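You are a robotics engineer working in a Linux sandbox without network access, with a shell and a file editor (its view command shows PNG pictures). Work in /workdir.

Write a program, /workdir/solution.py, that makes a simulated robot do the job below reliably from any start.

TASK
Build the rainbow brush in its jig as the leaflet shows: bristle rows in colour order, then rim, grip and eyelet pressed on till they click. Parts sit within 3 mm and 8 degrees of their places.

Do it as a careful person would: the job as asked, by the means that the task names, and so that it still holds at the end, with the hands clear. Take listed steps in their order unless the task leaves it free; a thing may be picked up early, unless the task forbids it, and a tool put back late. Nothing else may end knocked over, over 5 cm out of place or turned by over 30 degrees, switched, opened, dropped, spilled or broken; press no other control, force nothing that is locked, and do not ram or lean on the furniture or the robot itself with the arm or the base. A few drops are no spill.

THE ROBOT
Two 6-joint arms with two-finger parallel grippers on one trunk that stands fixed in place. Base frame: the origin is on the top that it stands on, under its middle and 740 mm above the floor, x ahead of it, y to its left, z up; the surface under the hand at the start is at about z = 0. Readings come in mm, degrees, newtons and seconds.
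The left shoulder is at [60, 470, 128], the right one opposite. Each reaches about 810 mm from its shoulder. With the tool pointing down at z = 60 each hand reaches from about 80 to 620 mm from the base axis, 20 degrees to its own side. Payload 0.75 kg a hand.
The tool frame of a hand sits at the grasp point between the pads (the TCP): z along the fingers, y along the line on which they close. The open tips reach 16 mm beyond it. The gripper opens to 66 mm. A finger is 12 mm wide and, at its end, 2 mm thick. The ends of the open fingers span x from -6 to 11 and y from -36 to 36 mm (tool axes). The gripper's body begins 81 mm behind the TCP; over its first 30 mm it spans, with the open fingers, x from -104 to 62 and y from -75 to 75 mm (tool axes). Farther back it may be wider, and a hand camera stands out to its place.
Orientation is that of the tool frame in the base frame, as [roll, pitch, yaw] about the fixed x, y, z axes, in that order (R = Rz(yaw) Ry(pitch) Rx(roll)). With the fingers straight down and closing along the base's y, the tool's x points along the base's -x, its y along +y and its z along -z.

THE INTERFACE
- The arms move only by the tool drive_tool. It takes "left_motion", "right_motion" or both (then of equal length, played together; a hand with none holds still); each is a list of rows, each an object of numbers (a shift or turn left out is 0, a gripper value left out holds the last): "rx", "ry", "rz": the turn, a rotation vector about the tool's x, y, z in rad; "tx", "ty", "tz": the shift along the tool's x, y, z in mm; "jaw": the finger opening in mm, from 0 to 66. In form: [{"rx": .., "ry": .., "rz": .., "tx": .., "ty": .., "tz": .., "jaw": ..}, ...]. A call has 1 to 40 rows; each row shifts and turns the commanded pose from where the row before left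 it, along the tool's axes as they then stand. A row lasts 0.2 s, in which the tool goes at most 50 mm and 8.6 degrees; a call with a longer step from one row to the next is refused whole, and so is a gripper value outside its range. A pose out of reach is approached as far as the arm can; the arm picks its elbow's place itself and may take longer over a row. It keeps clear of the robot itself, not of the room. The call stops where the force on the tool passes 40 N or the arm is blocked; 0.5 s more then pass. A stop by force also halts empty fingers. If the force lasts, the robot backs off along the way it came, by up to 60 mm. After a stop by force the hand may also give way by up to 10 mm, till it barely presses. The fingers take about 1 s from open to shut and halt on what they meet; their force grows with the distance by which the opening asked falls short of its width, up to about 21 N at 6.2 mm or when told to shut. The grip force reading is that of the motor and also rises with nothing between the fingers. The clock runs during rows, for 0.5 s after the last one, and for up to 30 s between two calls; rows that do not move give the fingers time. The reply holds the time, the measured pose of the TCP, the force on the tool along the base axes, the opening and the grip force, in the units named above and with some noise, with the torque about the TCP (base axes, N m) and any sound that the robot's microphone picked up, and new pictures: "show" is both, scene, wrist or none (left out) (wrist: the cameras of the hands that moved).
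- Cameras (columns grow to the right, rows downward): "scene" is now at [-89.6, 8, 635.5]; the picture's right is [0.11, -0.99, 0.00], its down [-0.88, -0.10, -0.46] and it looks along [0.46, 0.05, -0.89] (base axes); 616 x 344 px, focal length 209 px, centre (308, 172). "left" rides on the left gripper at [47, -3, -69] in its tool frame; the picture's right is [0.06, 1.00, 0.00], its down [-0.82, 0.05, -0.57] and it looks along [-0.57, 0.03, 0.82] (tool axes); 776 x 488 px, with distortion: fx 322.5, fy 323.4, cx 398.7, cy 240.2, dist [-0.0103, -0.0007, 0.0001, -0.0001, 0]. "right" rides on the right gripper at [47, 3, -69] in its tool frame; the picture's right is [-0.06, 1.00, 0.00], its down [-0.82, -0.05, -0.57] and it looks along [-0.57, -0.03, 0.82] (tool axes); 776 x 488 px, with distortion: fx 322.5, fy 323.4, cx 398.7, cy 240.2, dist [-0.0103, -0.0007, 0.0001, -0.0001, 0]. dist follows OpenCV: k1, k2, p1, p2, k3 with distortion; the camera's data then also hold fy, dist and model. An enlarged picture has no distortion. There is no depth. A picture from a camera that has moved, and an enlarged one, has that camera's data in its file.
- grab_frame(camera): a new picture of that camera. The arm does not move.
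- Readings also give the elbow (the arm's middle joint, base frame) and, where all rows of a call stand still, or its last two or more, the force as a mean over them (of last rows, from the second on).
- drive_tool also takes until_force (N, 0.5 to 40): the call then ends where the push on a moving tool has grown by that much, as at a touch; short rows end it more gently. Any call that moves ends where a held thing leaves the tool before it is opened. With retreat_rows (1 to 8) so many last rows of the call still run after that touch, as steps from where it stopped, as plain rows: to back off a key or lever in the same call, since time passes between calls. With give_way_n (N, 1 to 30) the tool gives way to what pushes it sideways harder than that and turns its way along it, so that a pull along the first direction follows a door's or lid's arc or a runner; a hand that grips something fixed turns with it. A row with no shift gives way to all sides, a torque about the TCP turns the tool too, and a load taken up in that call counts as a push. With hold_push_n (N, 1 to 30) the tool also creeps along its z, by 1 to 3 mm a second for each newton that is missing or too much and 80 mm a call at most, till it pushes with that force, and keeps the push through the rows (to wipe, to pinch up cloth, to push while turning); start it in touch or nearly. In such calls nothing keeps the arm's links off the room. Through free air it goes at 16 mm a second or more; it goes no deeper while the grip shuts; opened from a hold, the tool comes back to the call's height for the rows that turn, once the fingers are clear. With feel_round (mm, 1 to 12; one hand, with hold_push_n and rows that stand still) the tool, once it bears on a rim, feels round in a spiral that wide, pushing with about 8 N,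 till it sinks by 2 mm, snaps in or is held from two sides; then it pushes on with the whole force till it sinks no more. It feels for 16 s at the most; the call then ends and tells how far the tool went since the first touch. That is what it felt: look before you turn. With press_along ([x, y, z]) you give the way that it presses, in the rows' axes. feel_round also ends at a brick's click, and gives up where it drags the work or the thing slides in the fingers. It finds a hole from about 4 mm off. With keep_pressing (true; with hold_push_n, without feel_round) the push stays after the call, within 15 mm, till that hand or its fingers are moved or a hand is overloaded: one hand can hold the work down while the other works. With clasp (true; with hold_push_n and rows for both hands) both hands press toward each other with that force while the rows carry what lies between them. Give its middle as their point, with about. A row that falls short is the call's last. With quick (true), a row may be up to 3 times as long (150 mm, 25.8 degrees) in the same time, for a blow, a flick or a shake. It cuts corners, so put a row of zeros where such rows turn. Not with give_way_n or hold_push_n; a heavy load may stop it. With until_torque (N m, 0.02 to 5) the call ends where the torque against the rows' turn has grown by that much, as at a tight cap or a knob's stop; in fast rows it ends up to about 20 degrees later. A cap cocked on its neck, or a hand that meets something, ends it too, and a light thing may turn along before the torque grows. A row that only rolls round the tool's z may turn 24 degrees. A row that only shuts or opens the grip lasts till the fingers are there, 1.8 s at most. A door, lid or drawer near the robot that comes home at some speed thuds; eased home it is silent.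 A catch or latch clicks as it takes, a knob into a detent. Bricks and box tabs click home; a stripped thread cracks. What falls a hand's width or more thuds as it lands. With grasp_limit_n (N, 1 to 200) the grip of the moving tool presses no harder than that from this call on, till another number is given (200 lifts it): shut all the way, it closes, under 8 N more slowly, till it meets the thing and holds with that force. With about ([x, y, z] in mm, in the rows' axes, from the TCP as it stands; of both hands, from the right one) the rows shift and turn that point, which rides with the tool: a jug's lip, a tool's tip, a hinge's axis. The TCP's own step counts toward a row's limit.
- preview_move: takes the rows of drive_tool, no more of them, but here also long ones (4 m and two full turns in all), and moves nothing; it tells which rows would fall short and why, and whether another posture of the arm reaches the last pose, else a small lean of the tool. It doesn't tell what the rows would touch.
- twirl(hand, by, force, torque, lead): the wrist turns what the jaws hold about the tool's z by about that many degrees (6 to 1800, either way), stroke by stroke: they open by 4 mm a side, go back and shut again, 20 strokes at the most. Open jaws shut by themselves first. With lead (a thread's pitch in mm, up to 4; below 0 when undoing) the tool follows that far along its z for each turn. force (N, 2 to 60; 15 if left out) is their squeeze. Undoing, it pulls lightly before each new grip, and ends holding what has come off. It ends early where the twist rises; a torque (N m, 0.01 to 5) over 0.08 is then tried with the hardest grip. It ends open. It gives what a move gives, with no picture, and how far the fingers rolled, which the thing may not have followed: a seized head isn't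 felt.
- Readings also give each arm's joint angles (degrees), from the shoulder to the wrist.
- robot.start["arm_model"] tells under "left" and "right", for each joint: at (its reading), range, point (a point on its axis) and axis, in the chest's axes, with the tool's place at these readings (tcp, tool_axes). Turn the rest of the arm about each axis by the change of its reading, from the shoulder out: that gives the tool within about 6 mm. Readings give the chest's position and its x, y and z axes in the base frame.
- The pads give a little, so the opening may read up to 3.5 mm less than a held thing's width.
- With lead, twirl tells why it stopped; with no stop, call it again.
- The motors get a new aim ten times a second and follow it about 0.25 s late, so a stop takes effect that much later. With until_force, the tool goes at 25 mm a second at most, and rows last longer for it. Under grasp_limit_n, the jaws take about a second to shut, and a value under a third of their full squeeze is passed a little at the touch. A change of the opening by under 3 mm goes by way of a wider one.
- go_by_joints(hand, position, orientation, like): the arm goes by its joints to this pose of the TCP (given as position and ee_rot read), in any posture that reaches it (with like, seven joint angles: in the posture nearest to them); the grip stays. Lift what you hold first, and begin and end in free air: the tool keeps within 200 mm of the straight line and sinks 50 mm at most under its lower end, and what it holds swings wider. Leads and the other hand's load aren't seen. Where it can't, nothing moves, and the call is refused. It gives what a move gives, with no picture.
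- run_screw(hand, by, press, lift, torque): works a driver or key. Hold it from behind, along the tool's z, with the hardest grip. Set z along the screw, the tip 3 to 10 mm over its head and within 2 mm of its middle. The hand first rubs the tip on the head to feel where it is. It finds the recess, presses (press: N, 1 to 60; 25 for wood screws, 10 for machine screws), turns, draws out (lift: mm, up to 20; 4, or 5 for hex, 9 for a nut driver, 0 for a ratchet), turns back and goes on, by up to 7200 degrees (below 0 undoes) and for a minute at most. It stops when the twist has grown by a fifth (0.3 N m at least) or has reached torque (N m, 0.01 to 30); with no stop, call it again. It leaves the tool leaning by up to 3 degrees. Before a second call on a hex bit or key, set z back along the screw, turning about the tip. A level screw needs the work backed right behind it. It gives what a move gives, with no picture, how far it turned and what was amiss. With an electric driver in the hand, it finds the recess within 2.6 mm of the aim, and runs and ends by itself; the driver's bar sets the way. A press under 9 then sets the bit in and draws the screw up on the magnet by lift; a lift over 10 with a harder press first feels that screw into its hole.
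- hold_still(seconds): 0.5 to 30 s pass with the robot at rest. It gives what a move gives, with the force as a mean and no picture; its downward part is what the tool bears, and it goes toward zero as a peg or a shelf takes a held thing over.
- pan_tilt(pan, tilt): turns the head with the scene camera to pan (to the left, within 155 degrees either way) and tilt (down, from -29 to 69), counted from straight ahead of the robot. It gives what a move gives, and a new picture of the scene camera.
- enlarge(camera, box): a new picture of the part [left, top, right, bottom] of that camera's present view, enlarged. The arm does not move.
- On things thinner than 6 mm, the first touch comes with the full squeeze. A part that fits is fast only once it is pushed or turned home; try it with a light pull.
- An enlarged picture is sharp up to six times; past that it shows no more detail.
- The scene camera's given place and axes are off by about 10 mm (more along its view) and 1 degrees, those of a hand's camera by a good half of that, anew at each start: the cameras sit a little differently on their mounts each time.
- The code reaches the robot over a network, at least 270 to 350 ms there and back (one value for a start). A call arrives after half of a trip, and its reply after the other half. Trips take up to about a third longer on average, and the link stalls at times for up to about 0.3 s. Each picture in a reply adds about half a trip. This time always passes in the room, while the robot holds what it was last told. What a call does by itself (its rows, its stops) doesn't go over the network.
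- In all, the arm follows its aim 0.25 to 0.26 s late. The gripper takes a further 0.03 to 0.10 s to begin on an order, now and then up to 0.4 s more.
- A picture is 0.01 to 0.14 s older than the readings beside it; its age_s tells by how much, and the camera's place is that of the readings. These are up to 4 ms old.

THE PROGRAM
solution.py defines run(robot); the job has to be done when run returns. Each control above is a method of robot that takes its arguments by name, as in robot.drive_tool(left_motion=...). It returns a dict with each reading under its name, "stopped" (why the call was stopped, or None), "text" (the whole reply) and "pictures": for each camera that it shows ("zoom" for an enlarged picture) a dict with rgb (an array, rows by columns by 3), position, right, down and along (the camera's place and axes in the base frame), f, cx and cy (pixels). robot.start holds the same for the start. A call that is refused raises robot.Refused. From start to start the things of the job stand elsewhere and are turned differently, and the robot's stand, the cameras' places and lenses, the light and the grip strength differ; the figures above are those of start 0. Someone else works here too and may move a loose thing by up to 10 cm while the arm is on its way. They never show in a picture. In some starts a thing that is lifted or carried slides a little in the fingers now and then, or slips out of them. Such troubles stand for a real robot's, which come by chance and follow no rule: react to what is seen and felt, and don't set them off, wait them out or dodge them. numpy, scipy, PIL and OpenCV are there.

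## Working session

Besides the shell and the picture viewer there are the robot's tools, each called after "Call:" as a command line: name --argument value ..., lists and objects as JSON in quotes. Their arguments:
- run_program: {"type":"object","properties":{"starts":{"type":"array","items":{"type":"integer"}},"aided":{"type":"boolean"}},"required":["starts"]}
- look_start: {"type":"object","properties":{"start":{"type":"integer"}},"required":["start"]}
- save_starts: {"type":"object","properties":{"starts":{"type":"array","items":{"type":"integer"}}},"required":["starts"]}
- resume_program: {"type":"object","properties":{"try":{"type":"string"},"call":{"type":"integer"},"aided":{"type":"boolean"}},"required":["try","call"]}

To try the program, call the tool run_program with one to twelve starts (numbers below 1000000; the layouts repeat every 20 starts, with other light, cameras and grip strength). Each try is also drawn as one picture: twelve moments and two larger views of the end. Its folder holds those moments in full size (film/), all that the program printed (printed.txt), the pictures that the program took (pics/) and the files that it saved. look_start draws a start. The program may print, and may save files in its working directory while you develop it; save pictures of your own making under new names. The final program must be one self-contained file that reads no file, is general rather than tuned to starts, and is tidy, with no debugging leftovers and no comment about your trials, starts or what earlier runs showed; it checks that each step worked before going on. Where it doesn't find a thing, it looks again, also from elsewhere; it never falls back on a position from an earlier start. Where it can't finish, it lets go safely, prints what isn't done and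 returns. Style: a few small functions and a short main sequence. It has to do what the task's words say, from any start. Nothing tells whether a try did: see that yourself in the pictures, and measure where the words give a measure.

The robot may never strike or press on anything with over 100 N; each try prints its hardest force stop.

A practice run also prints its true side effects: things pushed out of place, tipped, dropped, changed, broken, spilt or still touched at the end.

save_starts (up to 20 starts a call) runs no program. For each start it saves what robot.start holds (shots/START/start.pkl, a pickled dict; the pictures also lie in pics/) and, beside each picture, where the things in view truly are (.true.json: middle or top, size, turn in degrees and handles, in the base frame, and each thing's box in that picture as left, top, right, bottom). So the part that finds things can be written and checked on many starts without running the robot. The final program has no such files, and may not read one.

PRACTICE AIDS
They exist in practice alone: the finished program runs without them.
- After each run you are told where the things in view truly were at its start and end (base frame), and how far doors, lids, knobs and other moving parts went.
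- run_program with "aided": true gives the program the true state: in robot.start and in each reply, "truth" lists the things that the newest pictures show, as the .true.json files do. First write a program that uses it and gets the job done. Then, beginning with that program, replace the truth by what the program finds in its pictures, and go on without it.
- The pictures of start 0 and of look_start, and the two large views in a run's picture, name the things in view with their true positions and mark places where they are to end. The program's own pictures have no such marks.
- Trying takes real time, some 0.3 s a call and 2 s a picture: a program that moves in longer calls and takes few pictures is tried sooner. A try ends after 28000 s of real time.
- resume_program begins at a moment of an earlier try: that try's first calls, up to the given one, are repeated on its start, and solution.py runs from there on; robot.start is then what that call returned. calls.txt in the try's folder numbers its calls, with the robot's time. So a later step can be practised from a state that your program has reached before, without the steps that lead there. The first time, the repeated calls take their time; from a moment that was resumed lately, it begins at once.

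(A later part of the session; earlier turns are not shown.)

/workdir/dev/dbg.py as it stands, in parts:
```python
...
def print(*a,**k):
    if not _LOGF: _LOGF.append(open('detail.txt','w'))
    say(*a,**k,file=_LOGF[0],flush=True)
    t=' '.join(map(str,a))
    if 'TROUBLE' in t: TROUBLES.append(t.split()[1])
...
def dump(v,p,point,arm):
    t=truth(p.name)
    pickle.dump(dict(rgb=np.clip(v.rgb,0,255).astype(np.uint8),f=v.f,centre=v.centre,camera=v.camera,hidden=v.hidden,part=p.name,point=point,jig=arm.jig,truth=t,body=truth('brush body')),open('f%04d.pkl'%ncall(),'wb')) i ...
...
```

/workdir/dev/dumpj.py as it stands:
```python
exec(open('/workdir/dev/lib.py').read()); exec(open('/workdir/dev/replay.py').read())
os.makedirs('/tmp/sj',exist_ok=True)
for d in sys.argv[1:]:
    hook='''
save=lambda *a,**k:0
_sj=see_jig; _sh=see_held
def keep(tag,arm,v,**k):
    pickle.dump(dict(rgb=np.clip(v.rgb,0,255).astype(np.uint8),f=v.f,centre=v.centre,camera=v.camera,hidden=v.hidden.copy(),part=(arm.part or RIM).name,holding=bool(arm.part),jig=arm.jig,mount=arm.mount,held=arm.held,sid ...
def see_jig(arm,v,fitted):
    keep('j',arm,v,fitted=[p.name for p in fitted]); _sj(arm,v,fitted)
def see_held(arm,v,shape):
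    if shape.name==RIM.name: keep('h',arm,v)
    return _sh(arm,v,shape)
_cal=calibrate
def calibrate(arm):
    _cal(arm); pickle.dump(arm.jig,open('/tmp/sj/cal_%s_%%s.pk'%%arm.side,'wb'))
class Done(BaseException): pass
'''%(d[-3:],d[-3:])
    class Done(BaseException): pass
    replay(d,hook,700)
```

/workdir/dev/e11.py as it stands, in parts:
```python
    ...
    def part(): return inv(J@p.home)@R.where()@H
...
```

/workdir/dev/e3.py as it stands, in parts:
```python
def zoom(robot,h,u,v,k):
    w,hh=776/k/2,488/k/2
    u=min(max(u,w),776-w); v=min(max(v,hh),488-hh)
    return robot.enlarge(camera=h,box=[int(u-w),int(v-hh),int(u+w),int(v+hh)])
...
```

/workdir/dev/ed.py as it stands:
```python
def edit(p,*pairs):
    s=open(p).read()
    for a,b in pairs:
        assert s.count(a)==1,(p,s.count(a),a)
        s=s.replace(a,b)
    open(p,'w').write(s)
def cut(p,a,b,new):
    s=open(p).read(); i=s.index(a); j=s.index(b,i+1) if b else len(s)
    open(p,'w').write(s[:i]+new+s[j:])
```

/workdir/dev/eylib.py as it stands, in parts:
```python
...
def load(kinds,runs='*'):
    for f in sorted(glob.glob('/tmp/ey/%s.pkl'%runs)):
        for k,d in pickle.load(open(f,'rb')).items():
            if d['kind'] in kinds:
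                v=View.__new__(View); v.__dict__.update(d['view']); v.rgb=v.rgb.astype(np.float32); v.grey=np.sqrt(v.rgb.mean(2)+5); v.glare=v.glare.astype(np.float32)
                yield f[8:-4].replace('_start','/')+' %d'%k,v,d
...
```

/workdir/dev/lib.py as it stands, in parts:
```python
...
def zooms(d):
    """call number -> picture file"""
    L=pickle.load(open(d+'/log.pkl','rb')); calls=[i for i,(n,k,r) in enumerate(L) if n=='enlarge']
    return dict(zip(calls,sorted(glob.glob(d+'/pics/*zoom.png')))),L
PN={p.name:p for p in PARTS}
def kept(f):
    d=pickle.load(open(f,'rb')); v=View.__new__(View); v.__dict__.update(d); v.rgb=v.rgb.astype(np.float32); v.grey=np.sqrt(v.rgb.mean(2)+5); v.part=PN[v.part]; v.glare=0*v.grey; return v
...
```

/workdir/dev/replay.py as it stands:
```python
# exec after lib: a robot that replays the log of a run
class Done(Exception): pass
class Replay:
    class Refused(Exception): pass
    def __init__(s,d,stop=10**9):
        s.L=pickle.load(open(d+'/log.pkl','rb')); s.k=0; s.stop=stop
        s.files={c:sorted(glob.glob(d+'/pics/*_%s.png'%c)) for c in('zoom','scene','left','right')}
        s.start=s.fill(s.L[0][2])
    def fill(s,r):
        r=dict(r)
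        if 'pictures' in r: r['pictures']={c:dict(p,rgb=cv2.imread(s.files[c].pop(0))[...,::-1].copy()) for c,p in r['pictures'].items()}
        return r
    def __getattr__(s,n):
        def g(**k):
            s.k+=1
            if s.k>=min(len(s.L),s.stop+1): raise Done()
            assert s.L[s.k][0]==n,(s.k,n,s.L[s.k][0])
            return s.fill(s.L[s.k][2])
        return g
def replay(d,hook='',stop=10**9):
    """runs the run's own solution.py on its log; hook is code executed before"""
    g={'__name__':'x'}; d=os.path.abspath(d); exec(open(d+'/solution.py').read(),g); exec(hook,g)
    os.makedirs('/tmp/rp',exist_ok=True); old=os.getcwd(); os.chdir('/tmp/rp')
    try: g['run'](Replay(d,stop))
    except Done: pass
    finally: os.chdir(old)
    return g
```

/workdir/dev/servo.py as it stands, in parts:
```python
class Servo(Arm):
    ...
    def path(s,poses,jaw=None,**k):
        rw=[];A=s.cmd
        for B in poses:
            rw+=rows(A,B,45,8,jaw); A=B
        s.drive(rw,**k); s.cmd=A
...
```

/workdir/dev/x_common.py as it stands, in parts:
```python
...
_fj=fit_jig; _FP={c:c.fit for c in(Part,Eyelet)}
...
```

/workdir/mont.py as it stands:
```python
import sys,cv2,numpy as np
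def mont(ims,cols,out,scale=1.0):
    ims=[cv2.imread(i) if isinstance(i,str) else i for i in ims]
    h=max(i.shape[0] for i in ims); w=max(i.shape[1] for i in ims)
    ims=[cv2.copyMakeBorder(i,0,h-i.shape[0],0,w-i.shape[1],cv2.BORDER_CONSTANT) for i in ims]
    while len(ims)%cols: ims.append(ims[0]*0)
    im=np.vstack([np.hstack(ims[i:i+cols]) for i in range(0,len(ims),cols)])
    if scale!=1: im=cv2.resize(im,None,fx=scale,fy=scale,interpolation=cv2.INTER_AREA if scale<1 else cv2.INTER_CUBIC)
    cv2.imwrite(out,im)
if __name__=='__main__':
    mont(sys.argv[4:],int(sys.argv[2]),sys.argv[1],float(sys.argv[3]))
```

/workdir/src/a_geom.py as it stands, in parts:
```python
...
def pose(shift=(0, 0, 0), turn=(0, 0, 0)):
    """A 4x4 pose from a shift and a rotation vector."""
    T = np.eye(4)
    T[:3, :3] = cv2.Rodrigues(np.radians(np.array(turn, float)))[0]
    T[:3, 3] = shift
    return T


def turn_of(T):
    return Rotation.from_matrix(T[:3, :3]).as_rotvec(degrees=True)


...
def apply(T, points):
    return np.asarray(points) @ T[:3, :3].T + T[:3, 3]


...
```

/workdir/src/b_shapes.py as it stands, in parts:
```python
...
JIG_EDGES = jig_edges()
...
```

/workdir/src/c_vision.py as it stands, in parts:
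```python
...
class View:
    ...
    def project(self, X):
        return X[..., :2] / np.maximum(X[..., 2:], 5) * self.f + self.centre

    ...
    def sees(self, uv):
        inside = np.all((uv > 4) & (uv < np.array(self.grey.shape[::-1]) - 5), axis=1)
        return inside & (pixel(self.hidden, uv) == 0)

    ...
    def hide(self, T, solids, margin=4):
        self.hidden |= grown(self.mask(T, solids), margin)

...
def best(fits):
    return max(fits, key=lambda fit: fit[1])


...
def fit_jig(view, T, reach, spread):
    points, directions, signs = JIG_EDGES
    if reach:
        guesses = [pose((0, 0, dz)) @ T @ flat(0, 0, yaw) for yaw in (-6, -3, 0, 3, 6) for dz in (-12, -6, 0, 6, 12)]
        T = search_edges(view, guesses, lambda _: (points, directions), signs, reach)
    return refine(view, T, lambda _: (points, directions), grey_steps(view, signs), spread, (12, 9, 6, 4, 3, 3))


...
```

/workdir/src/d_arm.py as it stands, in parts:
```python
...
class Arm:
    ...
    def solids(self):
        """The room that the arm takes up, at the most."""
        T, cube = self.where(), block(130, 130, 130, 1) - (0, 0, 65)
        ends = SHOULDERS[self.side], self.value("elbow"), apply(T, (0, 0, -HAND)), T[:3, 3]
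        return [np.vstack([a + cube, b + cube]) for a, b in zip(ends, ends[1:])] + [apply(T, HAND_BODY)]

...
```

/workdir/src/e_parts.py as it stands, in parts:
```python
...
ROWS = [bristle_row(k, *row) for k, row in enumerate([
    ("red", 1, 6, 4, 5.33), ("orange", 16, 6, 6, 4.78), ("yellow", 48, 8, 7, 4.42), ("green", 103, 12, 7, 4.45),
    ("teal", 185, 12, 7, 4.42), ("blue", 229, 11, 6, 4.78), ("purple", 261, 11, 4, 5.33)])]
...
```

```bash
cd /workdir && python3 - <<'EOF'
exec(open('dev/ed.py').read())
edit('dev/replay.py',("sorted(glob.glob(d+'/pics/*_%s.png'%c))","sorted(glob.glob(d+'/pics/*_%s.png'%c),key=lambda f:int(os.path.basename(f).split('_')[0]))"))
edit('dev/lib.py',("sorted(glob.glob(d+'/pics/*zoom.png'))","sorted(glob.glob(d+'/pics/*zoom.png'),key=lambda f:int(os.path.basename(f).split('_')[0]))"))
EOF
(timeout 560 python3 dev/dumpj.py runs/044_start140 > /tmp/d140.txt 2>&1 &  timeout 560 python3 dev/dumpj.py runs/044_start151 > /tmp/d151.txt 2>&1; wait); tail -3 /tmp/d140.txt /tmp/d151.txt; ls /tmp/sj | grep -E '_140_|_151_' | tr '\n' ' '
```

```text
cal_140_left.pk cal_140_right.pk cal_151_left.pk cal_151_right.pk h_140_0430.pkl h_140_0456.pkl h_140_0462.pkl h_140_0493.pkl h_140_0542.pkl h_140_0548.pkl h_140_0577.pkl h_140_0583.pkl h_140_0612.pkl h_140_0614.pkl h_140_0616.pkl h_140_0618.pkl h_140_0620.pkl h_140_0624.pkl h_151_0424.pkl h_151_0426.pkl h_151_0433.pkl h_151_0436.pkl h_151_0438.pkl h_151_0444.pkl h_151_0505.pkl h_151_0507.pkl h_151_0509.pkl h_151_0513.pkl j_140_0051.pkl j_140_0053.pkl j_140_0057.pkl j_140_0062.pkl j_140_0081.pkl j_140_0083.pkl j_140_0087.pkl j_140_0092.pkl j_140_0170.pkl j_140_0172.pkl j_140_0174.pkl j_140_0176.pkl j_140_0178.pkl j_140_0182.pkl j_140_0187.pkl j_140_0211.pkl j_140_0213.pkl j_140_0217.pkl j_140_0222.pkl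 j_140_0243.pkl j_140_0245.pkl j_140_0247.pkl j_140_0251.pkl j_140_0256.pkl j_140_0308.pkl j_140_0310.pkl j_140_0314.pkl j_140_0319.pkl j_140_0369.pkl j_140_0371.pkl j_140_0373.pkl j_140_0377.pkl j_140_0382.pkl j_140_0388.pkl j_140_0456.pkl j_140_0472.pkl j_140_0493.pkl j_140_0509.pkl j_140_0542.pkl j_140_0558.pkl j_140_0577.pkl j_140_0593.pkl j_140_0612.pkl j_140_0614.pkl j_140_0616.pkl j_140_0618.pkl j_140_0620.pkl j_140_0624.pkl j_140_0629.pkl j_140_0635.pkl j_140_0641.pkl j_151_0051.pkl j_151_0053.pkl j_151_0055.pkl j_151_0059.pkl j_151_0064.pkl j_151_0083.pkl j_151_0085.pkl j_151_0089.pkl j_151_0094.pkl j_151_0117.pkl j_151_0119.pkl j_151_0121.pkl j_151_0125.pkl j_151_0128.pkl j_151_0130.pkl j_151_0134.pkl j_151_0139.pkl j_151_0158.pkl j_151_0160.pkl j_151_0162.pkl j_151_0166.pkl j_151_0171.pkl j_151_0226.pkl j_151_0262.pkl j_151_0264.pkl j_151_0266.pkl j_151_0268.pkl j_151_0272.pkl j_151_0275.pkl j_151_0277.pkl j_151_0281.pkl j_151_0286.pkl j_151_0334.pkl j_151_0336.pkl j_151_0338.pkl j_151_0342.pkl j_151_0347.pkl j_151_0368.pkl j_151_0370.pkl j_151_0372.pkl j_151_0376.pkl j_151_0381.pkl j_151_0387.pkl j_151_0424.pkl j_151_0426.pkl j_151_0433.pkl j_151_0436.pkl j_151_0454.pkl j_151_0474.pkl j_151_0505.pkl j_151_0507.pkl j_151_0509.pkl j_151_0513.pkl j_151_0518.pkl j_151_0524.pkl j_151_0610.pkl j_151_0692.pkl tail: option used in invalid context -- 3
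```

```bash
cd /workdir && python3 mont.py v/a.jpg 3 0.7 runs/044_start140/o456_j.jpg runs/044_start140/o493_j.jpg runs/044_start140/o542_j.jpg runs/044_start151/o424_p.jpg runs/044_start151/o426_p.jpg runs/044_start151/o438_p.jpg
```

```text
(no output)
```

View /workdir/v/a.jpg

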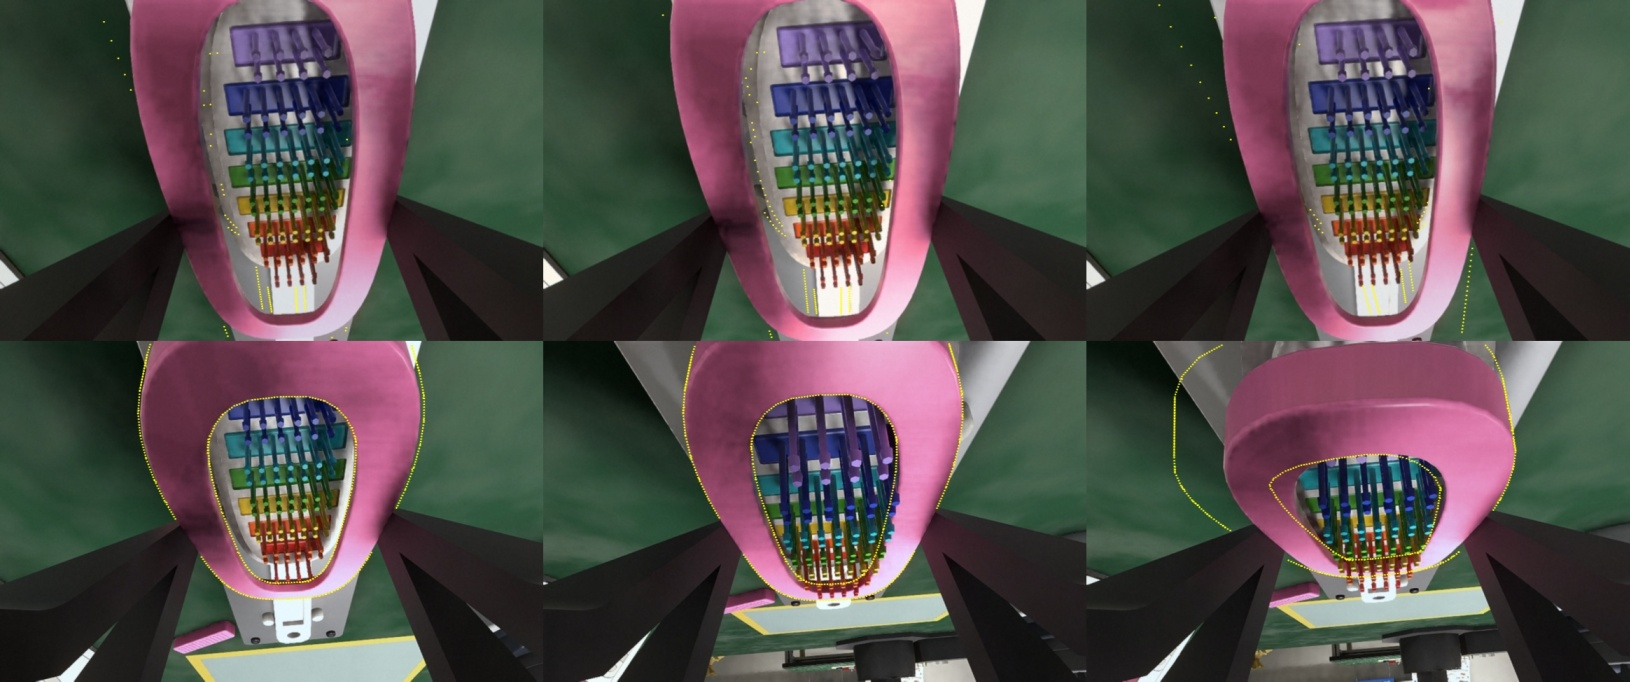

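```bash
cd /workdir && cat > dev/sj1.py <<'EOF'
exec(open('/workdir/dev/lib.py').read())
def hid(v,fitted,mode):
    r=copy.copy(v); r.hidden=v.hidden.copy()
    for p in fitted:
        T=inv(v.camera)@v.jig@p.home
        if p in ROWS and mode: r.hide(T,p.solids[1:],mode)
        else: r.hide(T,p.solids,8)
    return r
res=[]
for f in sorted(glob.glob('/tmp/sj/j_*.pkl')):
    v=kept(f); v.tape=0*v.grey; s=f.split('_')[1]
    cal=pickle.load(open('/tmp/sj/cal_%s_%s.pk'%(s,v.side),'rb'))
    fitted=[PN[n] for n in v.fitted]
    if not fitted: continue
    at=v.part.home[:3,3]
    o=[]
    for mode in (0,2,5):
        r=hid(v,fitted,mode)
        T,sh=_fj(r,inv(v.camera)@v.jig,0,(3,3,3,2,2,2))
        n=r.sees(r.project(apply(T,JIG_EDGES[0]))).sum()
        o.append((n,sh,apply(inv(cal)@v.camera@T,at)-at,turn_of(inv(cal)@v.camera@T)))
    res.append((f[10:18],v.part.name,v.holding,len(fitted),o))
pickle.dump(res,open('/tmp/sj1.pk','wb'))
EOF
time python3 dev/sj1.py && python3 - <<'EOF'
import pickle,numpy as np
np.set_printoptions(suppress=True,linewidth=200,precision=1)
R=pickle.load(open('/tmp/sj1.pk','rb'))
for t,p,h,nf,o in R:
    if p=='brush rim' and h: print(t,' | '.join('%3d %.2f %s'%(n,s,' '.join('%5.1f'%x for x in d)) for n,s,d,r in o))
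for name in('row','grip','eyelet'):
    for m in range(3):
        X=[o[m] for t,p,h,nf,o in R if name in p and h]
        D=np.array([x[2] for x in X]); print(name,m,len(X),'n',np.percentile([x[0] for x in X],[0,10,50]),'share',(100*np.percentile([x[1] for x in X],[0,10,50])),'mean',D.mean(0),'sd',D.std(0),'max',abs(D).max(0))
EOF
```

```text
Traceback (most recent call last):
  File "/workdir/dev/sj1.py", line 19, in <module>
    T,sh=_fj(r,inv(v.camera)@v.jig,0,(3,3,3,2,2,2))
         ^^^
NameError: name '_fj' is not defined

real	0m0.536s
user	0m0.648s
sys	0m0.062s
```

```bash
cd /workdir && sed -i 's/_fj(/fit_jig(/' dev/sj1.py && time python3 dev/sj1.py && cat > dev/sj2.py <<'EOF'
import pickle,numpy as np
np.set_printoptions(suppress=True,linewidth=200,precision=1)
R=pickle.load(open('/tmp/sj1.pk','rb'))
for t,p,h,nf,o in R:
    if p=='brush rim' and h: print(t,' | '.join('%3d %.2f %s'%(n,s,' '.join('%5.1f'%x for x in d)) for n,s,d,r in o))
for name in('row','grip','eyelet'):
    for m in range(len(R[0][4])):
        X=[o[m] for t,p,h,nf,o in R if name in p and h]
        D=np.array([x[2] for x in X]); print(name,m,len(X),'n',np.percentile([x[0] for x in X],[0,10,50]),'share',(100*np.percentile([x[1] for x in X],[0,10,50])),'mean',D.mean(0),'sd',D.std(0),'max',abs(D).max(0))
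EOF
python3 dev/sj2.py
```

```text
138_0402 208 0.88  -1.9  -0.1   0.3 | 332 0.88  -1.7  -0.1   0.4 | 271 0.88  -1.7  -0.1   0.4
138_0404 123 0.97  -2.1  -1.1  -0.6 | 221 0.91  -1.7  -0.9  -0.1 | 168 0.93  -1.8  -0.9  -0.5
139_0434 139 0.82  -1.8  -0.3   0.2 | 300 0.90  -1.6  -0.2   0.1 | 228 0.89  -1.6  -0.2   0.2
139_0436  82 0.98  -1.6  -1.7  -0.4 | 185 0.90  -1.7  -1.4   0.1 | 142 0.87  -1.8  -1.7  -0.4
139_0438  81 0.90  -1.5  -1.6  -0.2 | 181 0.81  -1.8  -1.6  -0.1 | 134 0.87  -1.8  -1.5  -0.2
140_0456  99 0.41   1.0   2.3  -0.8 | 228 0.28   2.8   2.6  -0.9 | 170 0.31   2.7   2.5  -0.4
140_0493 106 0.33   1.8   3.1  -0.7 | 228 0.26   2.8   2.8  -0.6 | 174 0.28   2.9   2.9  -0.9
140_0542  99 0.40   1.4   1.0  -1.4 | 229 0.29   2.0   2.1  -2.4 | 172 0.30   2.3   2.3  -1.9
140_0577 106 0.40   0.8   2.4  -0.9 | 238 0.34   3.1   2.6  -0.8 | 175 0.29   2.8   2.3  -1.3
140_0612  82 0.49   2.7   1.1  -3.8 | 218 0.36   2.2   0.4  -2.4 | 164 0.36   1.9   0.4  -2.3
140_0614  43 0.79  15.7  -1.4  -0.5 | 145 0.34  15.6  -1.5  -0.4 |  87 0.49  15.4  -1.5  -0.4
140_0616  58 0.89  16.0  -1.3  -1.0 | 162 0.52  16.7  -1.2  -1.0 | 106 0.55  16.5  -1.3  -1.0
140_0618  53 0.89  16.7  -1.4  -1.6 | 178 0.46  16.7  -1.4  -1.6 | 127 0.53  16.7  -1.4  -1.6
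140_0620  55 0.87  16.7  -1.4  -2.0 | 193 0.39  16.7  -1.4  -2.1 | 136 0.55  17.3  -1.4  -2.0
140_0624  46 0.87  15.3  -1.5  -2.3 | 175 0.46  16.3  -1.4  -2.3 | 131 0.51  16.3  -1.5  -2.4
141_0425 189 0.73  -1.3  -1.0  -2.0 | 314 0.41   0.5  -0.4  -1.0 | 254 0.44   0.5  -0.1  -1.7
141_0427 115 0.94  -2.0  -1.9   0.1 | 211 0.84  -1.9  -2.0   0.3 | 149 0.89  -1.9  -1.9   0.1
142_0369 149 0.74  -0.8  -0.6  -0.7 | 269 0.54   2.7  -0.2  -0.6 | 203 0.60   2.6  -0.2  -0.5
142_0371 101 0.91  -0.8  -0.9  -0.8 | 206 0.81  -1.4  -0.3   0.3 | 142 0.82  -2.0  -1.0  -0.7
142_0378  69 1.00  -1.0  -1.8  -0.8 | 136 0.92  -1.9  -1.8  -0.8 |  97 0.95  -1.9  -1.8  -0.8
142_0381  80 0.94  -1.0  -0.8  -1.0 | 176 0.53  -0.5  -1.2  -1.0 | 117 0.71  -0.5  -1.0  -1.0
142_0383  84 0.73  -0.6  -0.6  -1.1 | 178 0.49  -0.6  -0.1  -1.1 | 134 0.57  -2.1  -0.1  -1.2
144_0386 199 0.87  -1.6  -0.4  -0.1 | 315 0.84  -1.5  -0.3  -0.0 | 257 0.88  -1.5  -0.3  -0.0
144_0388 116 0.95  -2.3  -1.3  -0.4 | 210 0.86  -1.1  -0.8   0.4 | 169 0.83  -1.1  -0.8   0.4
144_0390  84 1.00  -2.1  -1.6  -0.4 | 167 0.88  -1.5  -1.6  -0.4 | 120 0.88  -1.5  -1.6  -0.4
145_0429 178 0.75  -1.2  -0.3   2.5 | 281 0.41   1.8   0.4  -1.1 | 213 0.46   2.0   0.3  -0.7
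145_0431  97 0.78  -0.7  -1.0   0.8 | 193 0.79  -1.7  -0.6   1.5 | 137 0.76  -1.9  -1.0   0.8
149_0373 217 0.93  -5.2  -0.6   1.5 | 343 0.56  -3.3  -0.7   1.8 | 285 0.93  -5.2  -0.7   1.5
149_0375 151 0.99  -5.2  -1.1   0.9 | 228 0.88  -5.0  -1.1   0.9 | 190 0.88  -5.0  -1.1   0.9
149_0377 150 0.94  -5.4  -0.9   1.0 | 247 0.84  -5.3  -0.9   1.0 | 197 0.91  -5.5  -0.8   1.0
150_0367 215 0.76  -2.0  -0.3  -0.5 | 333 0.57   0.8  -0.2  -0.5 | 275 0.60   0.7  -0.2  -0.2
150_0369 147 0.82  -1.9  -1.3  -0.4 | 231 0.78  -2.0  -1.3  -0.2 | 199 0.77  -2.0  -1.3  -0.3
150_0371 137 0.86  -2.0  -1.3  -0.7 | 223 0.75  -1.8  -1.3  -0.6 | 192 0.78  -1.8  -1.3  -0.6
151_0424 216 0.88  -1.5   0.5  -0.1 | 306 0.90  -1.0   0.4   0.4 | 257 0.89  -0.9   0.4   0.4
151_0426  70 0.96  -1.5  -0.5  -0.1 | 116 0.81  -0.3  -0.8  -0.0 |  98 0.85  -0.6  -0.2  -0.1
151_0433 104 0.96  -0.4  -0.5   0.0 | 200 0.87   0.5  -0.7   0.0 | 144 0.93   0.5  -0.6   0.0
151_0436  37 0.80  -1.0  -0.6  -0.2 | 111 0.69   0.7  -0.6   0.6 |  60 0.78   0.6  -0.6   0.5
151_0505 131 0.61   2.2  -0.7  -2.4 | 251 0.76  -0.9  -0.3   0.1 | 196 0.77  -1.0  -0.3   0.1
151_0507  70 0.87   7.1  -1.0  -0.8 | 182 0.51   7.6  -1.1  -0.8 | 127 0.58   7.6  -1.0  -0.8
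151_0509  71 0.79   5.8  -1.3  -1.1 | 173 0.45   7.9  -1.1  -1.1 | 128 0.55   8.0  -1.3  -1.0
151_0513  51 0.78   6.9  -1.7  -1.3 | 183 0.37   5.5  -2.1  -1.3 | 135 0.49   6.4  -1.9  -1.3
152_0397 204 0.85  -1.7  -0.4   1.0 | 309 0.64   0.4  -0.4   1.1 | 254 0.70   0.4  -0.5   1.8
152_0399  91 0.90  -1.2  -0.9   0.0 | 178 0.81  -2.1  -0.9   0.2 | 127 0.81  -2.0  -0.9   0.1
153_0505 138 0.94  -1.3  -0.0   1.9 | 262 0.66  -0.9   0.1   2.1 | 207 0.62   0.9   0.2   1.9
153_0507  48 1.00  -1.1  -0.6   0.3 | 137 0.83  -1.7   0.0   1.3 |  94 0.80  -1.7  -0.0   1.3
row 0 302 n [ 85.  206.2 352.5] share [58.9 77.  82.6] mean [-1.6 -0.2  0.7] sd [1.  0.7 0.7] max [5.3 2.9 2.4]
row 1 302 n [115. 262. 391.] share [54.9 75.4 81.1] mean [-1.6 -0.2  0.7] sd [1.  0.7 0.7] max [5.4 2.9 2.4]
row 2 302 n [ 92.  231.4 373. ] share [58.4 76.4 82.2] mean [-1.6 -0.2  0.7] sd [1.  0.7 0.7] max [5.3 2.9 2.4]
grip 0 54 n [60.  73.  92.5] share [57.2 68.3 92. ] mean [-0.2 -1.1  0.2] sd [2.3 0.8 0.6] max [5.5 3.1 1.8]
grip 1 54 n [61.  75.  95.5] share [53.3 65.3 91. ] mean [-0.2 -1.1  0.2] sd [2.3 0.8 0.6] max [5.5 3.1 1.8]
grip 2 54 n [60.  73.  92.5] share [57.2 68.3 92. ] mean [-0.2 -1.1  0.2] sd [2.3 0.8 0.6] max [5.5 3.1 1.8]
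eyelet 0 75 n [51.  63.4 87. ] share [87.1 90.4 95.1] mean [-1.9 -1.9  0.7] sd [1.3 1.  0.7] max [4.2 3.9 2. ]
eyelet 1 75 n [51.  63.4 87. ] share [87.1 90.4 95.1] mean [-1.9 -1.9  0.7] sd [1.3 1.  0.7] max [4.2 3.9 2. ]
eyelet 2 75 n [51.  63.4 87. ] share [87.1 90.4 95.1] mean [-1.9 -1.9  0.7] sd [1.3 1.  0.7] max [4.2 3.9 2. ]
real	0m43.115s
user	0m41.932s
sys	0m0.651s
```

```bash
cd /workdir && cat > dev/sj1.py <<'EOF'
exec(open('/workdir/dev/lib.py').read())
def hid(v,fitted,mode):
    r=copy.copy(v); r.hidden=v.hidden.copy()
    for p in fitted:
        T=inv(v.camera)@v.jig@p.home
        if p in ROWS and mode: r.hide(T,p.solids[1:],mode)
        else: r.hide(T,p.solids,8)
    return r
def multi(r,prior,at):
    fits=[]
    for dx,reach in ((0,0),(0,30),(-4,0),(4,0),(-8,0),(8,0)):
        if not fits or best(fits)[1]<0.8:
            T,sh=fit_jig(r,prior@pose((dx,0,0)),reach,(3,3,3,2,2,2))
            fits.append((T,sh-0.01*norm(apply(inv(prior)@T,at)-at)))
    return best(fits)
res=[]
for f in sorted(glob.glob('/tmp/sj/j_*.pkl')):
    v=kept(f); v.tape=0*v.grey; s=f.split('_')[1]
    cal=pickle.load(open('/tmp/sj/cal_%s_%s.pk'%(s,v.side),'rb'))
    fitted=[PN[n] for n in v.fitted]
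    if not fitted: continue
    at=v.part.home[:3,3]
    o=[(0,0,apply(inv(cal)@v.jig,at)-at,0)]
    for mode in (0,2,4):
        r=hid(v,fitted,mode)
        T,sh=multi(r,inv(v.camera)@v.jig,at) if mode else fit_jig(r,inv(v.camera)@v.jig,0,(3,3,3,2,2,2))
        n=r.sees(r.project(apply(T,JIG_EDGES[0]))).sum()
        o.append((n,sh,apply(inv(cal)@v.camera@T,at)-at,turn_of(inv(cal)@v.camera@T)))
    res.append((f[10:18],v.part.name,v.holding,len(fitted),o))
pickle.dump(res,open('/tmp/sj1.pk','wb'))
EOF
time python3 dev/sj1.py && python3 dev/sj2.py
```

```text
138_0402   0 0.00  -0.5   0.6  -0.2 | 208 0.88  -1.9  -0.1   0.3 | 332 0.87  -1.7  -0.1   0.4 | 291 0.86  -1.7  -0.1   0.4
138_0404   0 0.00  -1.9  -0.1   0.3 | 123 0.97  -2.1  -1.1  -0.6 | 221 0.90  -1.7  -0.9  -0.1 | 184 0.91  -1.7  -0.9  -0.2
139_0434   0 0.00  -0.7   0.6   0.5 | 139 0.82  -1.8  -0.3   0.2 | 300 0.89  -1.6  -0.2   0.1 | 248 0.89  -1.6  -0.2   0.2
139_0436   0 0.00  -1.8  -0.3   0.2 |  82 0.98  -1.6  -1.7  -0.4 | 185 0.89  -1.7  -1.4   0.1 | 154 0.87  -1.8  -1.7  -0.3
139_0438   0 0.00  -1.6  -1.7  -0.4 |  81 0.90  -1.5  -1.6  -0.2 | 181 0.81  -1.8  -1.6  -0.1 | 148 0.82  -1.8  -1.6  -0.2
140_0456   0 0.00   1.5   2.3  -1.4 |  99 0.41   1.0   2.3  -0.8 | 259 0.44  -4.0   0.1  -3.4 | 209 0.40  -4.7   0.1  -3.4
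140_0493   0 0.00   1.8   2.3  -1.3 | 106 0.33   1.8   3.1  -0.7 | 251 0.44  -5.0   0.5  -4.5 | 205 0.39  -2.1   0.9  -0.9
140_0542   0 0.00   1.9   2.3  -1.1 |  99 0.40   1.4   1.0  -1.4 | 245 0.47  -1.6   0.9  -0.0 | 207 0.41  -2.1   0.7  -1.1
140_0577   0 0.00   1.8   2.4  -1.3 | 106 0.40   0.8   2.4  -0.9 | 265 0.45  -4.0   0.2  -3.4 | 220 0.44  -2.4   0.5  -1.7
140_0612   0 0.00   1.8   2.3  -1.1 |  82 0.49   2.7   1.1  -3.8 | 240 0.59  -1.7  -0.5  -0.1 | 194 0.64  -1.6  -0.5  -0.0
140_0614   0 0.00  15.2  -1.7  -2.1 |  43 0.79  15.7  -1.4  -0.5 | 139 0.57  12.1  -1.7  -0.3 |  92 0.57  12.1  -1.6  -0.4
140_0616   0 0.00  15.7  -1.4  -0.5 |  58 0.89  16.0  -1.3  -1.0 | 176 0.63  11.9  -1.9  -0.9 | 135 0.62  11.8  -1.8  -0.9
140_0618   0 0.00  16.0  -1.3  -1.0 |  53 0.89  16.7  -1.4  -1.6 | 169 0.60  11.9  -1.8  -1.5 | 140 0.61  11.8  -1.8  -1.5
140_0620   0 0.00  16.7  -1.4  -1.6 |  55 0.87  16.7  -1.4  -2.0 | 186 0.60  11.9  -1.6  -1.9 | 154 0.61  11.9  -1.6  -2.0
140_0624   0 0.00  16.7  -1.4  -2.0 |  46 0.87  15.3  -1.5  -2.3 | 162 0.71  11.4  -1.1  -2.1 | 111 0.72  11.4  -1.2  -2.2
141_0425   0 0.00   0.7   1.4  -0.9 | 189 0.73  -1.3  -1.0  -2.0 | 321 0.65  -1.8  -0.6   0.5 | 271 0.65  -1.9  -0.9   0.4
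141_0427   0 0.00  -1.3  -1.0  -2.0 | 115 0.94  -2.0  -1.9   0.1 | 211 0.82  -1.9  -2.0   0.3 | 162 0.86  -1.9  -1.9   0.2
142_0369   0 0.00   1.7   1.6  -1.1 | 149 0.74  -0.8  -0.6  -0.7 | 293 0.77  -1.6  -0.1   0.0 | 236 0.78  -1.5  -0.1   0.1
142_0371   0 0.00  -0.8  -0.6  -0.7 | 101 0.91  -0.8  -0.9  -0.8 | 206 0.80  -1.4  -0.3   0.3 | 163 0.79  -2.1  -0.9  -0.7
142_0378   0 0.00  -1.0  -0.9  -0.8 |  69 1.00  -1.0  -1.8  -0.8 | 136 0.91  -1.9  -1.8  -0.8 | 111 0.92  -1.9  -1.8  -0.8
142_0381   0 0.00  -1.0  -1.8  -0.9 |  80 0.94  -1.0  -0.8  -1.0 | 176 0.53  -0.5  -1.2  -1.0 | 123 0.67   1.9  -0.8  -1.0
142_0383   0 0.00  -1.0  -0.8  -1.0 |  84 0.73  -0.6  -0.6  -1.1 | 161 0.48   1.5  -0.0  -1.2 | 136 0.53   2.2  -0.2  -1.1
144_0386   0 0.00   0.4   1.3  -1.3 | 199 0.87  -1.6  -0.4  -0.1 | 315 0.81  -1.5  -0.3  -0.0 | 278 0.84  -1.5  -0.3   0.0
144_0388   0 0.00  -1.6  -0.4  -0.1 | 116 0.95  -2.3  -1.3  -0.4 | 210 0.85  -1.1  -0.8   0.4 | 180 0.83  -1.1  -0.8   0.4
144_0390   0 0.00  -2.3  -1.3  -0.4 |  84 1.00  -2.1  -1.6  -0.4 | 167 0.87  -1.5  -1.6  -0.4 | 130 0.86  -1.5  -1.6  -0.4
145_0429   0 0.00   0.8   1.1  -0.6 | 178 0.75  -1.2  -0.3   2.5 | 304 0.74  -2.1  -0.0   1.3 | 260 0.75  -2.2  -0.0   1.2
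145_0431   0 0.00  -1.2  -0.3   2.5 |  97 0.78  -0.7  -1.0   0.8 | 193 0.78  -1.7  -0.6   1.5 | 151 0.76  -2.0  -1.0   0.8
149_0373   0 0.00  -3.0   1.0   0.8 | 217 0.93  -5.2  -0.6   1.5 | 332 0.89  -5.2  -0.7   1.5 | 296 0.90  -5.1  -0.7   1.5
149_0375   0 0.00  -5.2  -0.6   1.5 | 151 0.99  -5.2  -1.1   0.9 | 228 0.87  -5.0  -1.1   0.9 | 202 0.88  -5.0  -1.1   0.9
149_0377   0 0.00  -5.2  -1.1   0.9 | 150 0.94  -5.4  -0.9   1.0 | 247 0.83  -5.3  -0.9   1.0 | 215 0.88  -5.5  -0.8   1.0
150_0367   0 0.00   0.6   1.8  -1.2 | 215 0.76  -2.0  -0.3  -0.5 | 325 0.73  -1.9  -0.2  -0.3 | 286 0.74  -1.9  -0.2  -0.2
150_0369   0 0.00  -2.0  -0.3  -0.5 | 147 0.82  -1.9  -1.3  -0.4 | 231 0.77  -2.0  -1.3  -0.2 | 208 0.77  -2.0  -1.3  -0.2
150_0371   0 0.00  -1.9  -1.3  -0.4 | 137 0.86  -2.0  -1.3  -0.7 | 223 0.75  -1.8  -1.3  -0.6 | 200 0.76  -1.8  -1.3  -0.6
151_0424   0 0.00   0.1   1.4  -0.7 | 216 0.88  -1.5   0.5  -0.1 | 306 0.88  -1.0   0.4   0.4 | 268 0.88  -1.0   0.4   0.4
151_0426   0 0.00  -1.5   0.5  -0.1 |  70 0.96  -1.5  -0.5  -0.1 | 116 0.79  -0.3  -0.8  -0.0 |  98 0.85  -0.5  -0.2  -0.1
151_0433   0 0.00  -1.5  -0.5  -0.1 | 104 0.96  -0.4  -0.5   0.0 | 200 0.85   0.5  -0.7   0.0 | 159 0.88   0.5  -0.6   0.0
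151_0436   0 0.00  -0.4  -0.5   0.0 |  37 0.80  -1.0  -0.6  -0.2 | 111 0.68   0.7  -0.6   0.6 |  79 0.72   0.7  -0.6   0.6
151_0505   0 0.00   0.8   1.4  -1.5 | 131 0.61   2.2  -0.7  -2.4 | 250 0.74  -1.0  -0.3   0.0 | 209 0.75  -1.0  -0.3   0.0
151_0507   0 0.00   6.9  -1.2  -0.8 |  70 0.87   7.1  -1.0  -0.8 | 149 0.72  -1.5  -0.8  -0.8 | 115 0.73  -1.6  -0.8  -0.8
151_0509   0 0.00   7.1  -1.0  -0.8 |  71 0.79   5.8  -1.3  -1.1 | 149 0.64  -1.2  -1.0  -1.0 | 109 0.74  -1.4  -0.9  -1.1
151_0513   0 0.00   5.8  -1.3  -1.1 |  51 0.78   6.9  -1.7  -1.3 | 127 0.69  -2.2  -1.8  -1.0 |  91 0.73  -2.1  -1.8  -1.1
152_0397   0 0.00   0.0   1.5  -0.8 | 204 0.85  -1.7  -0.4   1.0 | 313 0.81  -1.7  -0.4   0.9 | 271 0.81  -1.8  -0.3   0.5
152_0399   0 0.00  -1.7  -0.4   1.0 |  91 0.90  -1.2  -0.9   0.0 | 178 0.80  -2.1  -0.9   0.2 | 141 0.77  -2.1  -0.9   0.1
153_0505   0 0.00   0.2   1.3  -0.5 | 138 0.94  -1.3  -0.0   1.9 | 259 0.86  -2.1   0.3   0.8 | 218 0.87  -2.1   0.3   0.8
153_0507   0 0.00  -1.3  -0.0   1.9 |  48 1.00  -1.1  -0.6   0.3 | 137 0.82  -1.7   0.0   1.3 | 107 0.79  -1.7  -0.0   1.2
row 0 302 n [0. 0. 0.] share [0. 0. 0.] mean [-1.6 -0.2  0.7] sd [1.  0.8 0.7] max [5.2 3.  2.4]
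row 1 302 n [ 85.  206.2 352.5] share [58.9 77.  82.6] mean [-1.6 -0.2  0.7] sd [1.  0.7 0.7] max [5.3 2.9 2.4]
row 2 302 n [115. 262. 391.] share [67.6 75.  80.6] mean [-1.6 -0.2  0.7] sd [1.  0.7 0.7] max [5.4 2.9 2.4]
row 3 302 n [ 97.  240.  375.5] share [68.8 75.7 81.4] mean [-1.6 -0.2  0.7] sd [1.  0.7 0.7] max [5.3 2.9 2.4]
grip 0 54 n [0. 0. 0.] share [0. 0. 0.] mean [-0.4 -1.   0.1] sd [2.2 0.8 0.6] max [5.5 3.1 1.7]
grip 1 54 n [60.  73.  92.5] share [57.2 68.3 92. ] mean [-0.2 -1.1  0.2] sd [2.3 0.8 0.6] max [5.5 3.1 1.8]
grip 2 54 n [61.  75.  95.5] share [54.7 64.5 90.7] mean [-0.2 -1.1  0.2] sd [2.5 0.8 0.6] max [5.7 3.  1.8]
grip 3 54 n [60. 73. 93.] share [57.6 67.8 91.7] mean [-0.2 -1.1  0.2] sd [2.3 0.8 0.6] max [5.7 3.1 1.8]
eyelet 0 75 n [0. 0. 0.] share [0. 0. 0.] mean [-1.9 -1.8  0.7] sd [1.3 1.  0.7] max [4.5 3.9 2. ]
eyelet 1 75 n [51.  63.4 87. ] share [87.1 90.4 95.1] mean [-1.9 -1.9  0.7] sd [1.3 1.  0.7] max [4.2 3.9 2. ]
eyelet 2 75 n [51.  63.4 87. ] share [85.6 89.6 94.1] mean [-1.9 -1.9  0.7] sd [1.3 1.  0.7] max [4.2 3.9 2. ]
eyelet 3 75 n [51.  63.4 87. ] share [85.6 89.6 94.1] mean [-1.9 -1.9  0.7] sd [1.3 1.  0.7] max [4.2 3.9 2. ]
real	1m27.823s
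user	1m26.667s
sys	0m0.528s
```

```bash
cd /workdir && python3 - <<'EOF'
import pickle,numpy as np
R=pickle.load(open('/tmp/sj1.pk','rb'))
for t,p,h,nf,o in R:
    if 'grip' in p and h: print(t,' | '.join('%3d %.2f %s'%(n,s,' '.join('%5.1f'%x for x in d)) for n,s,d,r in o[:3]))
EOF
python3 dev/fits.py grip runs/044_start*
```

```text
138_0429   0 0.00  -2.1  -1.0  -1.3 |  68 0.98  -2.1  -0.5   0.1 |  68 0.96  -2.1  -0.5   0.1
138_0431   0 0.00  -2.1  -0.5   0.1 |  76 0.92  -1.9  -0.5   0.2 |  76 0.92  -1.9  -0.5   0.2
138_0435   0 0.00  -1.9  -0.5   0.2 |  93 0.73  -2.0  -0.7   0.1 |  93 0.74  -2.0  -0.7   0.1
138_0438   0 0.00  -2.0  -0.7   0.1 |  86 0.81  -1.7  -0.8   0.1 |  86 0.80  -1.7  -0.8   0.1
138_0440   0 0.00  -1.7  -0.8   0.1 |  67 0.89  -1.7  -0.5   0.2 |  67 0.89  -1.7  -0.5   0.2
138_0474   0 0.00  -1.7  -0.5   0.2 |  82 0.94  -1.6  -0.1   0.2 |  82 0.93  -1.6  -0.1   0.2
138_0476   0 0.00  -1.6  -0.1   0.2 |  80 0.93  -1.1  -0.4   0.3 |  80 0.92  -1.1  -0.4   0.3
138_0510   0 0.00  -1.1  -0.4   0.3 |  75 0.92  -1.2  -0.3   0.1 |  75 0.92  -1.2  -0.3   0.1
138_0512   0 0.00  -1.2  -0.3   0.1 |  73 0.88  -0.9  -0.2   0.2 |  73 0.88  -0.9  -0.2   0.2
138_0550   0 0.00   0.0   0.0   0.0 |  99 1.00   1.5  -2.2  -0.5 | 100 0.95   1.5  -2.2  -0.5
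138_0552   0 0.00   1.5  -2.2  -0.5 |  71 0.84   1.4  -2.4  -0.7 |  75 0.82   1.4  -2.4  -0.6
139_0468   0 0.00   0.0  -0.0   0.0 |  97 0.95   0.6  -0.9   0.2 |  98 0.93   0.6  -0.9   0.2
139_0470   0 0.00   0.6  -0.9   0.2 |  89 0.97   0.7  -0.9  -0.0 |  93 0.96   0.7  -0.9   0.1
141_0461   0 0.00  -0.0  -0.0   0.0 | 130 0.94   1.4  -0.7  -0.2 | 130 0.92   1.4  -0.7  -0.2
141_0463   0 0.00   1.4  -0.7  -0.2 | 113 0.98   1.5  -0.7  -0.3 | 117 0.97   1.5  -0.7  -0.2
141_0467   0 0.00   1.5  -0.7  -0.3 | 105 0.94   2.3  -0.4  -0.1 | 108 0.93   2.3  -0.4  -0.0
141_0470   0 0.00   2.3  -0.4  -0.1 | 114 0.94   2.3  -0.4  -0.4 | 117 0.93   2.3  -0.3  -0.3
141_0472   0 0.00   2.3  -0.4  -0.4 | 109 0.95   2.0  -0.7  -0.2 | 112 0.93   2.1  -0.7  -0.1
141_0476   0 0.00   2.0  -0.7  -0.2 | 104 0.95   2.4   0.0  -0.4 | 108 0.93   2.5   0.1  -0.3
141_0479   0 0.00   2.4   0.0  -0.4 | 113 0.94   2.2   0.1  -0.3 | 118 0.93   2.2   0.1  -0.3
141_0481   0 0.00   2.2   0.1  -0.3 | 112 0.97   1.9  -0.2   0.1 | 116 0.96   2.0  -0.2   0.2
141_0483   0 0.00   1.9  -0.2   0.1 | 111 0.92   2.3  -0.1  -0.2 | 113 0.90   2.3  -0.0  -0.2
141_0485   0 0.00   2.3  -0.1  -0.2 | 112 0.96   2.0  -0.1  -0.1 | 116 0.95   2.1  -0.1  -0.1
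142_0413   0 0.00   0.0   0.0   0.0 | 121 0.79   1.0  -1.5  -0.4 | 122 0.76   1.0  -1.5  -0.4
142_0415   0 0.00   1.0  -1.5  -0.4 | 100 0.74   1.2  -1.9   0.0 | 104 0.70   1.2  -1.9   0.0
142_0417   0 0.00   1.2  -1.9   0.0 |  92 0.62   1.1  -2.1  -0.1 |  97 0.60   1.1  -2.1  -0.1
142_0421   0 0.00   1.1  -2.1  -0.1 |  92 0.66   1.3  -2.9  -0.3 |  99 0.63   1.3  -2.9  -0.3
142_0424   0 0.00   1.3  -2.9  -0.3 |  85 0.71   1.3  -2.4  -0.6 |  94 0.67   1.3  -2.4  -0.6
142_0426   0 0.00   1.3  -2.4  -0.6 |  97 0.60   1.9  -2.5  -0.2 | 101 0.59   1.9  -2.5  -0.3
142_0430   0 0.00   1.9  -2.5  -0.2 |  94 0.57   2.1  -3.1  -0.6 | 102 0.55   5.5  -3.0  -0.6
142_0433   0 0.00   2.1  -3.1  -0.6 |  92 0.67   2.1  -2.7  -0.5 | 102 0.62   2.2  -2.7  -0.4
142_0435   0 0.00   2.1  -2.7  -0.5 |  96 0.61   2.7  -2.5  -0.4 | 101 0.59   2.7  -2.5  -0.4
144_0420   0 0.00   0.0   0.0   0.0 |  90 0.94   0.8  -0.9  -0.1 |  91 0.93   0.8  -0.9  -0.0
144_0422   0 0.00   0.8  -0.9  -0.1 |  73 0.90   0.9  -1.2   0.0 |  79 0.90   1.0  -1.2   0.1
144_0426   0 0.00   0.9  -1.2   0.0 |  60 0.96   1.4  -1.1   0.2 |  61 0.96   1.1  -1.1   0.2
144_0429   0 0.00   1.4  -1.1   0.2 |  67 0.93   0.7  -1.0   0.1 |  74 0.88   0.7  -1.0   0.2
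144_0431   0 0.00   0.7  -1.0   0.1 |  74 0.92   0.7  -1.3  -0.0 |  78 0.94   0.8  -1.3   0.1
145_0458   0 0.00  -0.6  -0.8  -0.4 |  83 0.75  -2.6  -1.6   0.9 |  83 0.73  -2.6  -1.6   0.9
145_0460   0 0.00  -2.6  -1.6   0.9 |  96 0.90  -2.7  -1.5   0.8 |  96 0.89  -2.7  -1.5   0.8
145_0464   0 0.00  -2.7  -1.5   0.8 | 123 0.96  -2.8  -0.8   1.0 | 123 0.96  -2.8  -0.8   1.0
145_0467   0 0.00  -2.8  -0.8   1.0 |  84 0.91  -2.9  -0.9   0.6 |  84 0.90  -2.9  -0.9   0.6
145_0469   0 0.00  -2.9  -0.9   0.6 | 101 0.87  -3.0  -1.2   1.1 | 101 0.86  -3.0  -1.2   1.1
145_0471   0 0.00  -3.0  -1.2   1.1 |  97 0.89  -3.3  -0.8   1.2 |  97 0.88  -3.3  -0.8   1.2
149_0407   0 0.00  -5.3  -0.6   0.3 |  75 0.99  -5.5  -1.8   1.6 |  75 0.97  -5.5  -1.8   1.6
149_0409   0 0.00  -5.5  -1.8   1.6 |  87 0.89  -4.9  -1.3   1.6 |  87 0.89  -4.9  -1.3   1.6
149_0413   0 0.00  -4.9  -1.3   1.6 |  95 0.78  -4.6  -1.5   1.3 |  94 0.79  -5.7  -1.5   1.2
149_0416   0 0.00  -4.6  -1.5   1.3 |  86 0.84  -4.5  -2.2   1.7 |  86 0.83  -4.5  -2.2   1.7
149_0418   0 0.00  -4.5  -2.2   1.7 |  82 0.94  -4.5  -1.8   1.8 |  82 0.93  -4.5  -1.8   1.8
150_0431   0 0.00  -0.0  -0.0   0.0 | 105 0.98   1.7  -0.7   0.5 | 109 0.94   1.7  -0.7   0.5
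150_0433   0 0.00   1.7  -0.7   0.5 | 100 0.92   1.6  -0.4   0.6 | 105 0.91   1.7  -0.5   0.7
152_0431   0 0.00  -0.0  -0.0   0.0 |  92 0.96   0.8  -1.3   0.3 |  95 0.91   0.9  -1.3   0.3
152_0433   0 0.00   0.9  -1.3   0.3 |  74 0.87   1.3  -1.0   0.3 |  78 0.82   1.4  -1.0   0.4
153_0538   0 0.00  -1.1  -0.2  -0.2 |  95 0.87  -2.5  -1.0   0.4 |  95 0.86  -2.5  -1.0   0.4
153_0540   0 0.00  -2.5  -1.0   0.4 | 102 0.93  -2.6  -1.1   0.2 | 102 0.92  -2.6  -1.1   0.2
044 138 hand 431 held  7.0 -7.0 -24 |  1.0  0.3 | -2.7 -0.1  1.6 |  4.8  7.8 -1.5 |  4.5  7.9  0.3 P0 MISS  j0.92 p0.81
044 138 hand 440 held  7.1 -7.1 -25 | -0.3 -0.6 | -2.0  0.9  2.3 |  |  P0   j0.73 p0.76
044 138 hand 476 held  1.6 -7.1 -24 | -0.4 -0.4 | -0.5 -1.4 -0.5 |  |  P0   j0.93 p0.89
044 138 hand 512 held  3.6 -6.5 -24 |  0.1 -1.1 | -1.5 -0.3  1.3 |  |  P0   j0.87 p0.88
044 138 hand 552 held  1.0 -6.8  -9 |  0.6  1.4 | -1.9 -1.5  0.7 | -0.8 -0.5 -0.6 |  0.1 -0.9 -1.6 P5  c j0.84 p0.86
044 139 hand 470 held -0.4 -6.8  -8 |  0.9  0.7 | -0.8 -2.1  0.4 |  0.1  0.3 -3.5 | -0.5  0.0 -1.7 P5  c j0.95 p0.85
044 141 hand 463 held  0.3 -6.9  -8 |  0.8  0.1 | -2.2 -0.0 -1.9 |  0.8  0.9 -2.6 | -1.3  0.4  0.7 P0 MISS  j0.93 p0.86
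044 141 hand 472 held  0.2 -6.2  -6 |  0.1  1.3 | -1.5 -1.3 -0.2 |  1.4  1.0 -3.5 |  0.3 -0.1 -0.4 P0 MISS  j0.94 p0.77
044 141 hand 485 held  0.1 -7.5  -8 |  0.8 -0.7 | -1.4 -1.4 -1.0 |  1.1  1.3 -3.4 | -0.1 -0.2 -1.2 P5  c j0.92 p0.80
044 142 hand 417 held  1.0 -5.9  -8 | -0.9  0.8 | -3.0 -1.8  1.9 | -2.8  0.2  1.6 | -3.7 -0.9  2.8 P0 MISS  j0.62 p0.84
044 142 hand 426 held  0.7 -6.1  -6 |  0.7 -0.1 | -2.6 -1.1  1.7 | -1.9 -0.4  1.3 | -2.8 -1.4  2.3 P0 MISS  j0.60 p0.88
044 142 hand 435 held  0.5 -6.0  -5 |  1.0  0.9 | -2.4 -0.9 -1.8 |  0.9 -0.7 -3.3 |  0.5 -0.9 -3.0 P0  c j0.58 p0.91
044 144 hand 422 held -0.9 -5.9  -8 | -0.1 -0.9 | -0.9 -1.9 -0.9 |  0.2  0.3 -2.0 | -0.2  0.1 -0.8 P0 MISS  j0.90 p0.80
044 144 hand 431 held -0.9 -5.9  -8 |  0.1 -0.4 | -2.1 -1.5  0.1 | -0.1  0.2 -2.5 | -0.7 -0.2 -1.3 P5  c j0.92 p0.82
044 145 hand 460 held  5.1 -8.4 -10 |  0.8 -0.2 | -1.2 -0.5  0.6 |  1.8  1.3 -0.5 | -0.3  0.3 -0.5 P0 MISS  j0.75 p0.88
044 145 hand 471 held  5.3 -8.1 -11 | -0.5  0.5 | -2.6  0.4  0.7 |  1.2  0.6 -1.2 |  1.0 -0.1 -2.2 P5  c j0.86 p0.84
044 149 hand 409 held  5.2 -9.7 -23 |  0.7 -1.2 | -1.9 -1.0  1.2 |  2.4  4.2 -0.2 |  5.0  7.3  0.3 P0 MISS  j0.89 p0.85
044 149 hand 418 held  5.0 -9.5 -22 |  0.1  0.5 | -0.8 -1.0 -1.1 |  1.8  0.2 -4.1 |  1.6 -0.1 -3.3 P0  c j0.79 p0.80
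044 150 hand 433 held  1.3 -7.9  -9 |  0.8 -0.1 | -1.1 -0.2 -0.8 | -0.1  0.0 -2.4 | -1.4 -0.5 -1.6 P5  c j0.92 p0.85
044 152 hand 433 held  1.4 -6.4  -8 |  1.1 -0.6 | -1.9 -1.4  0.1 | -0.8  0.6 -2.0 | -0.6  0.5 -1.1 P5  c j0.87 p0.78
044 153 hand 540 held -0.6 -7.4   0 |  1.5 -0.2 |  0.4 -1.5 -2.3 |  0.9  0.1 -3.9 |  0.3  0.1 -3.5 P0  c j0.87 p0.92
```

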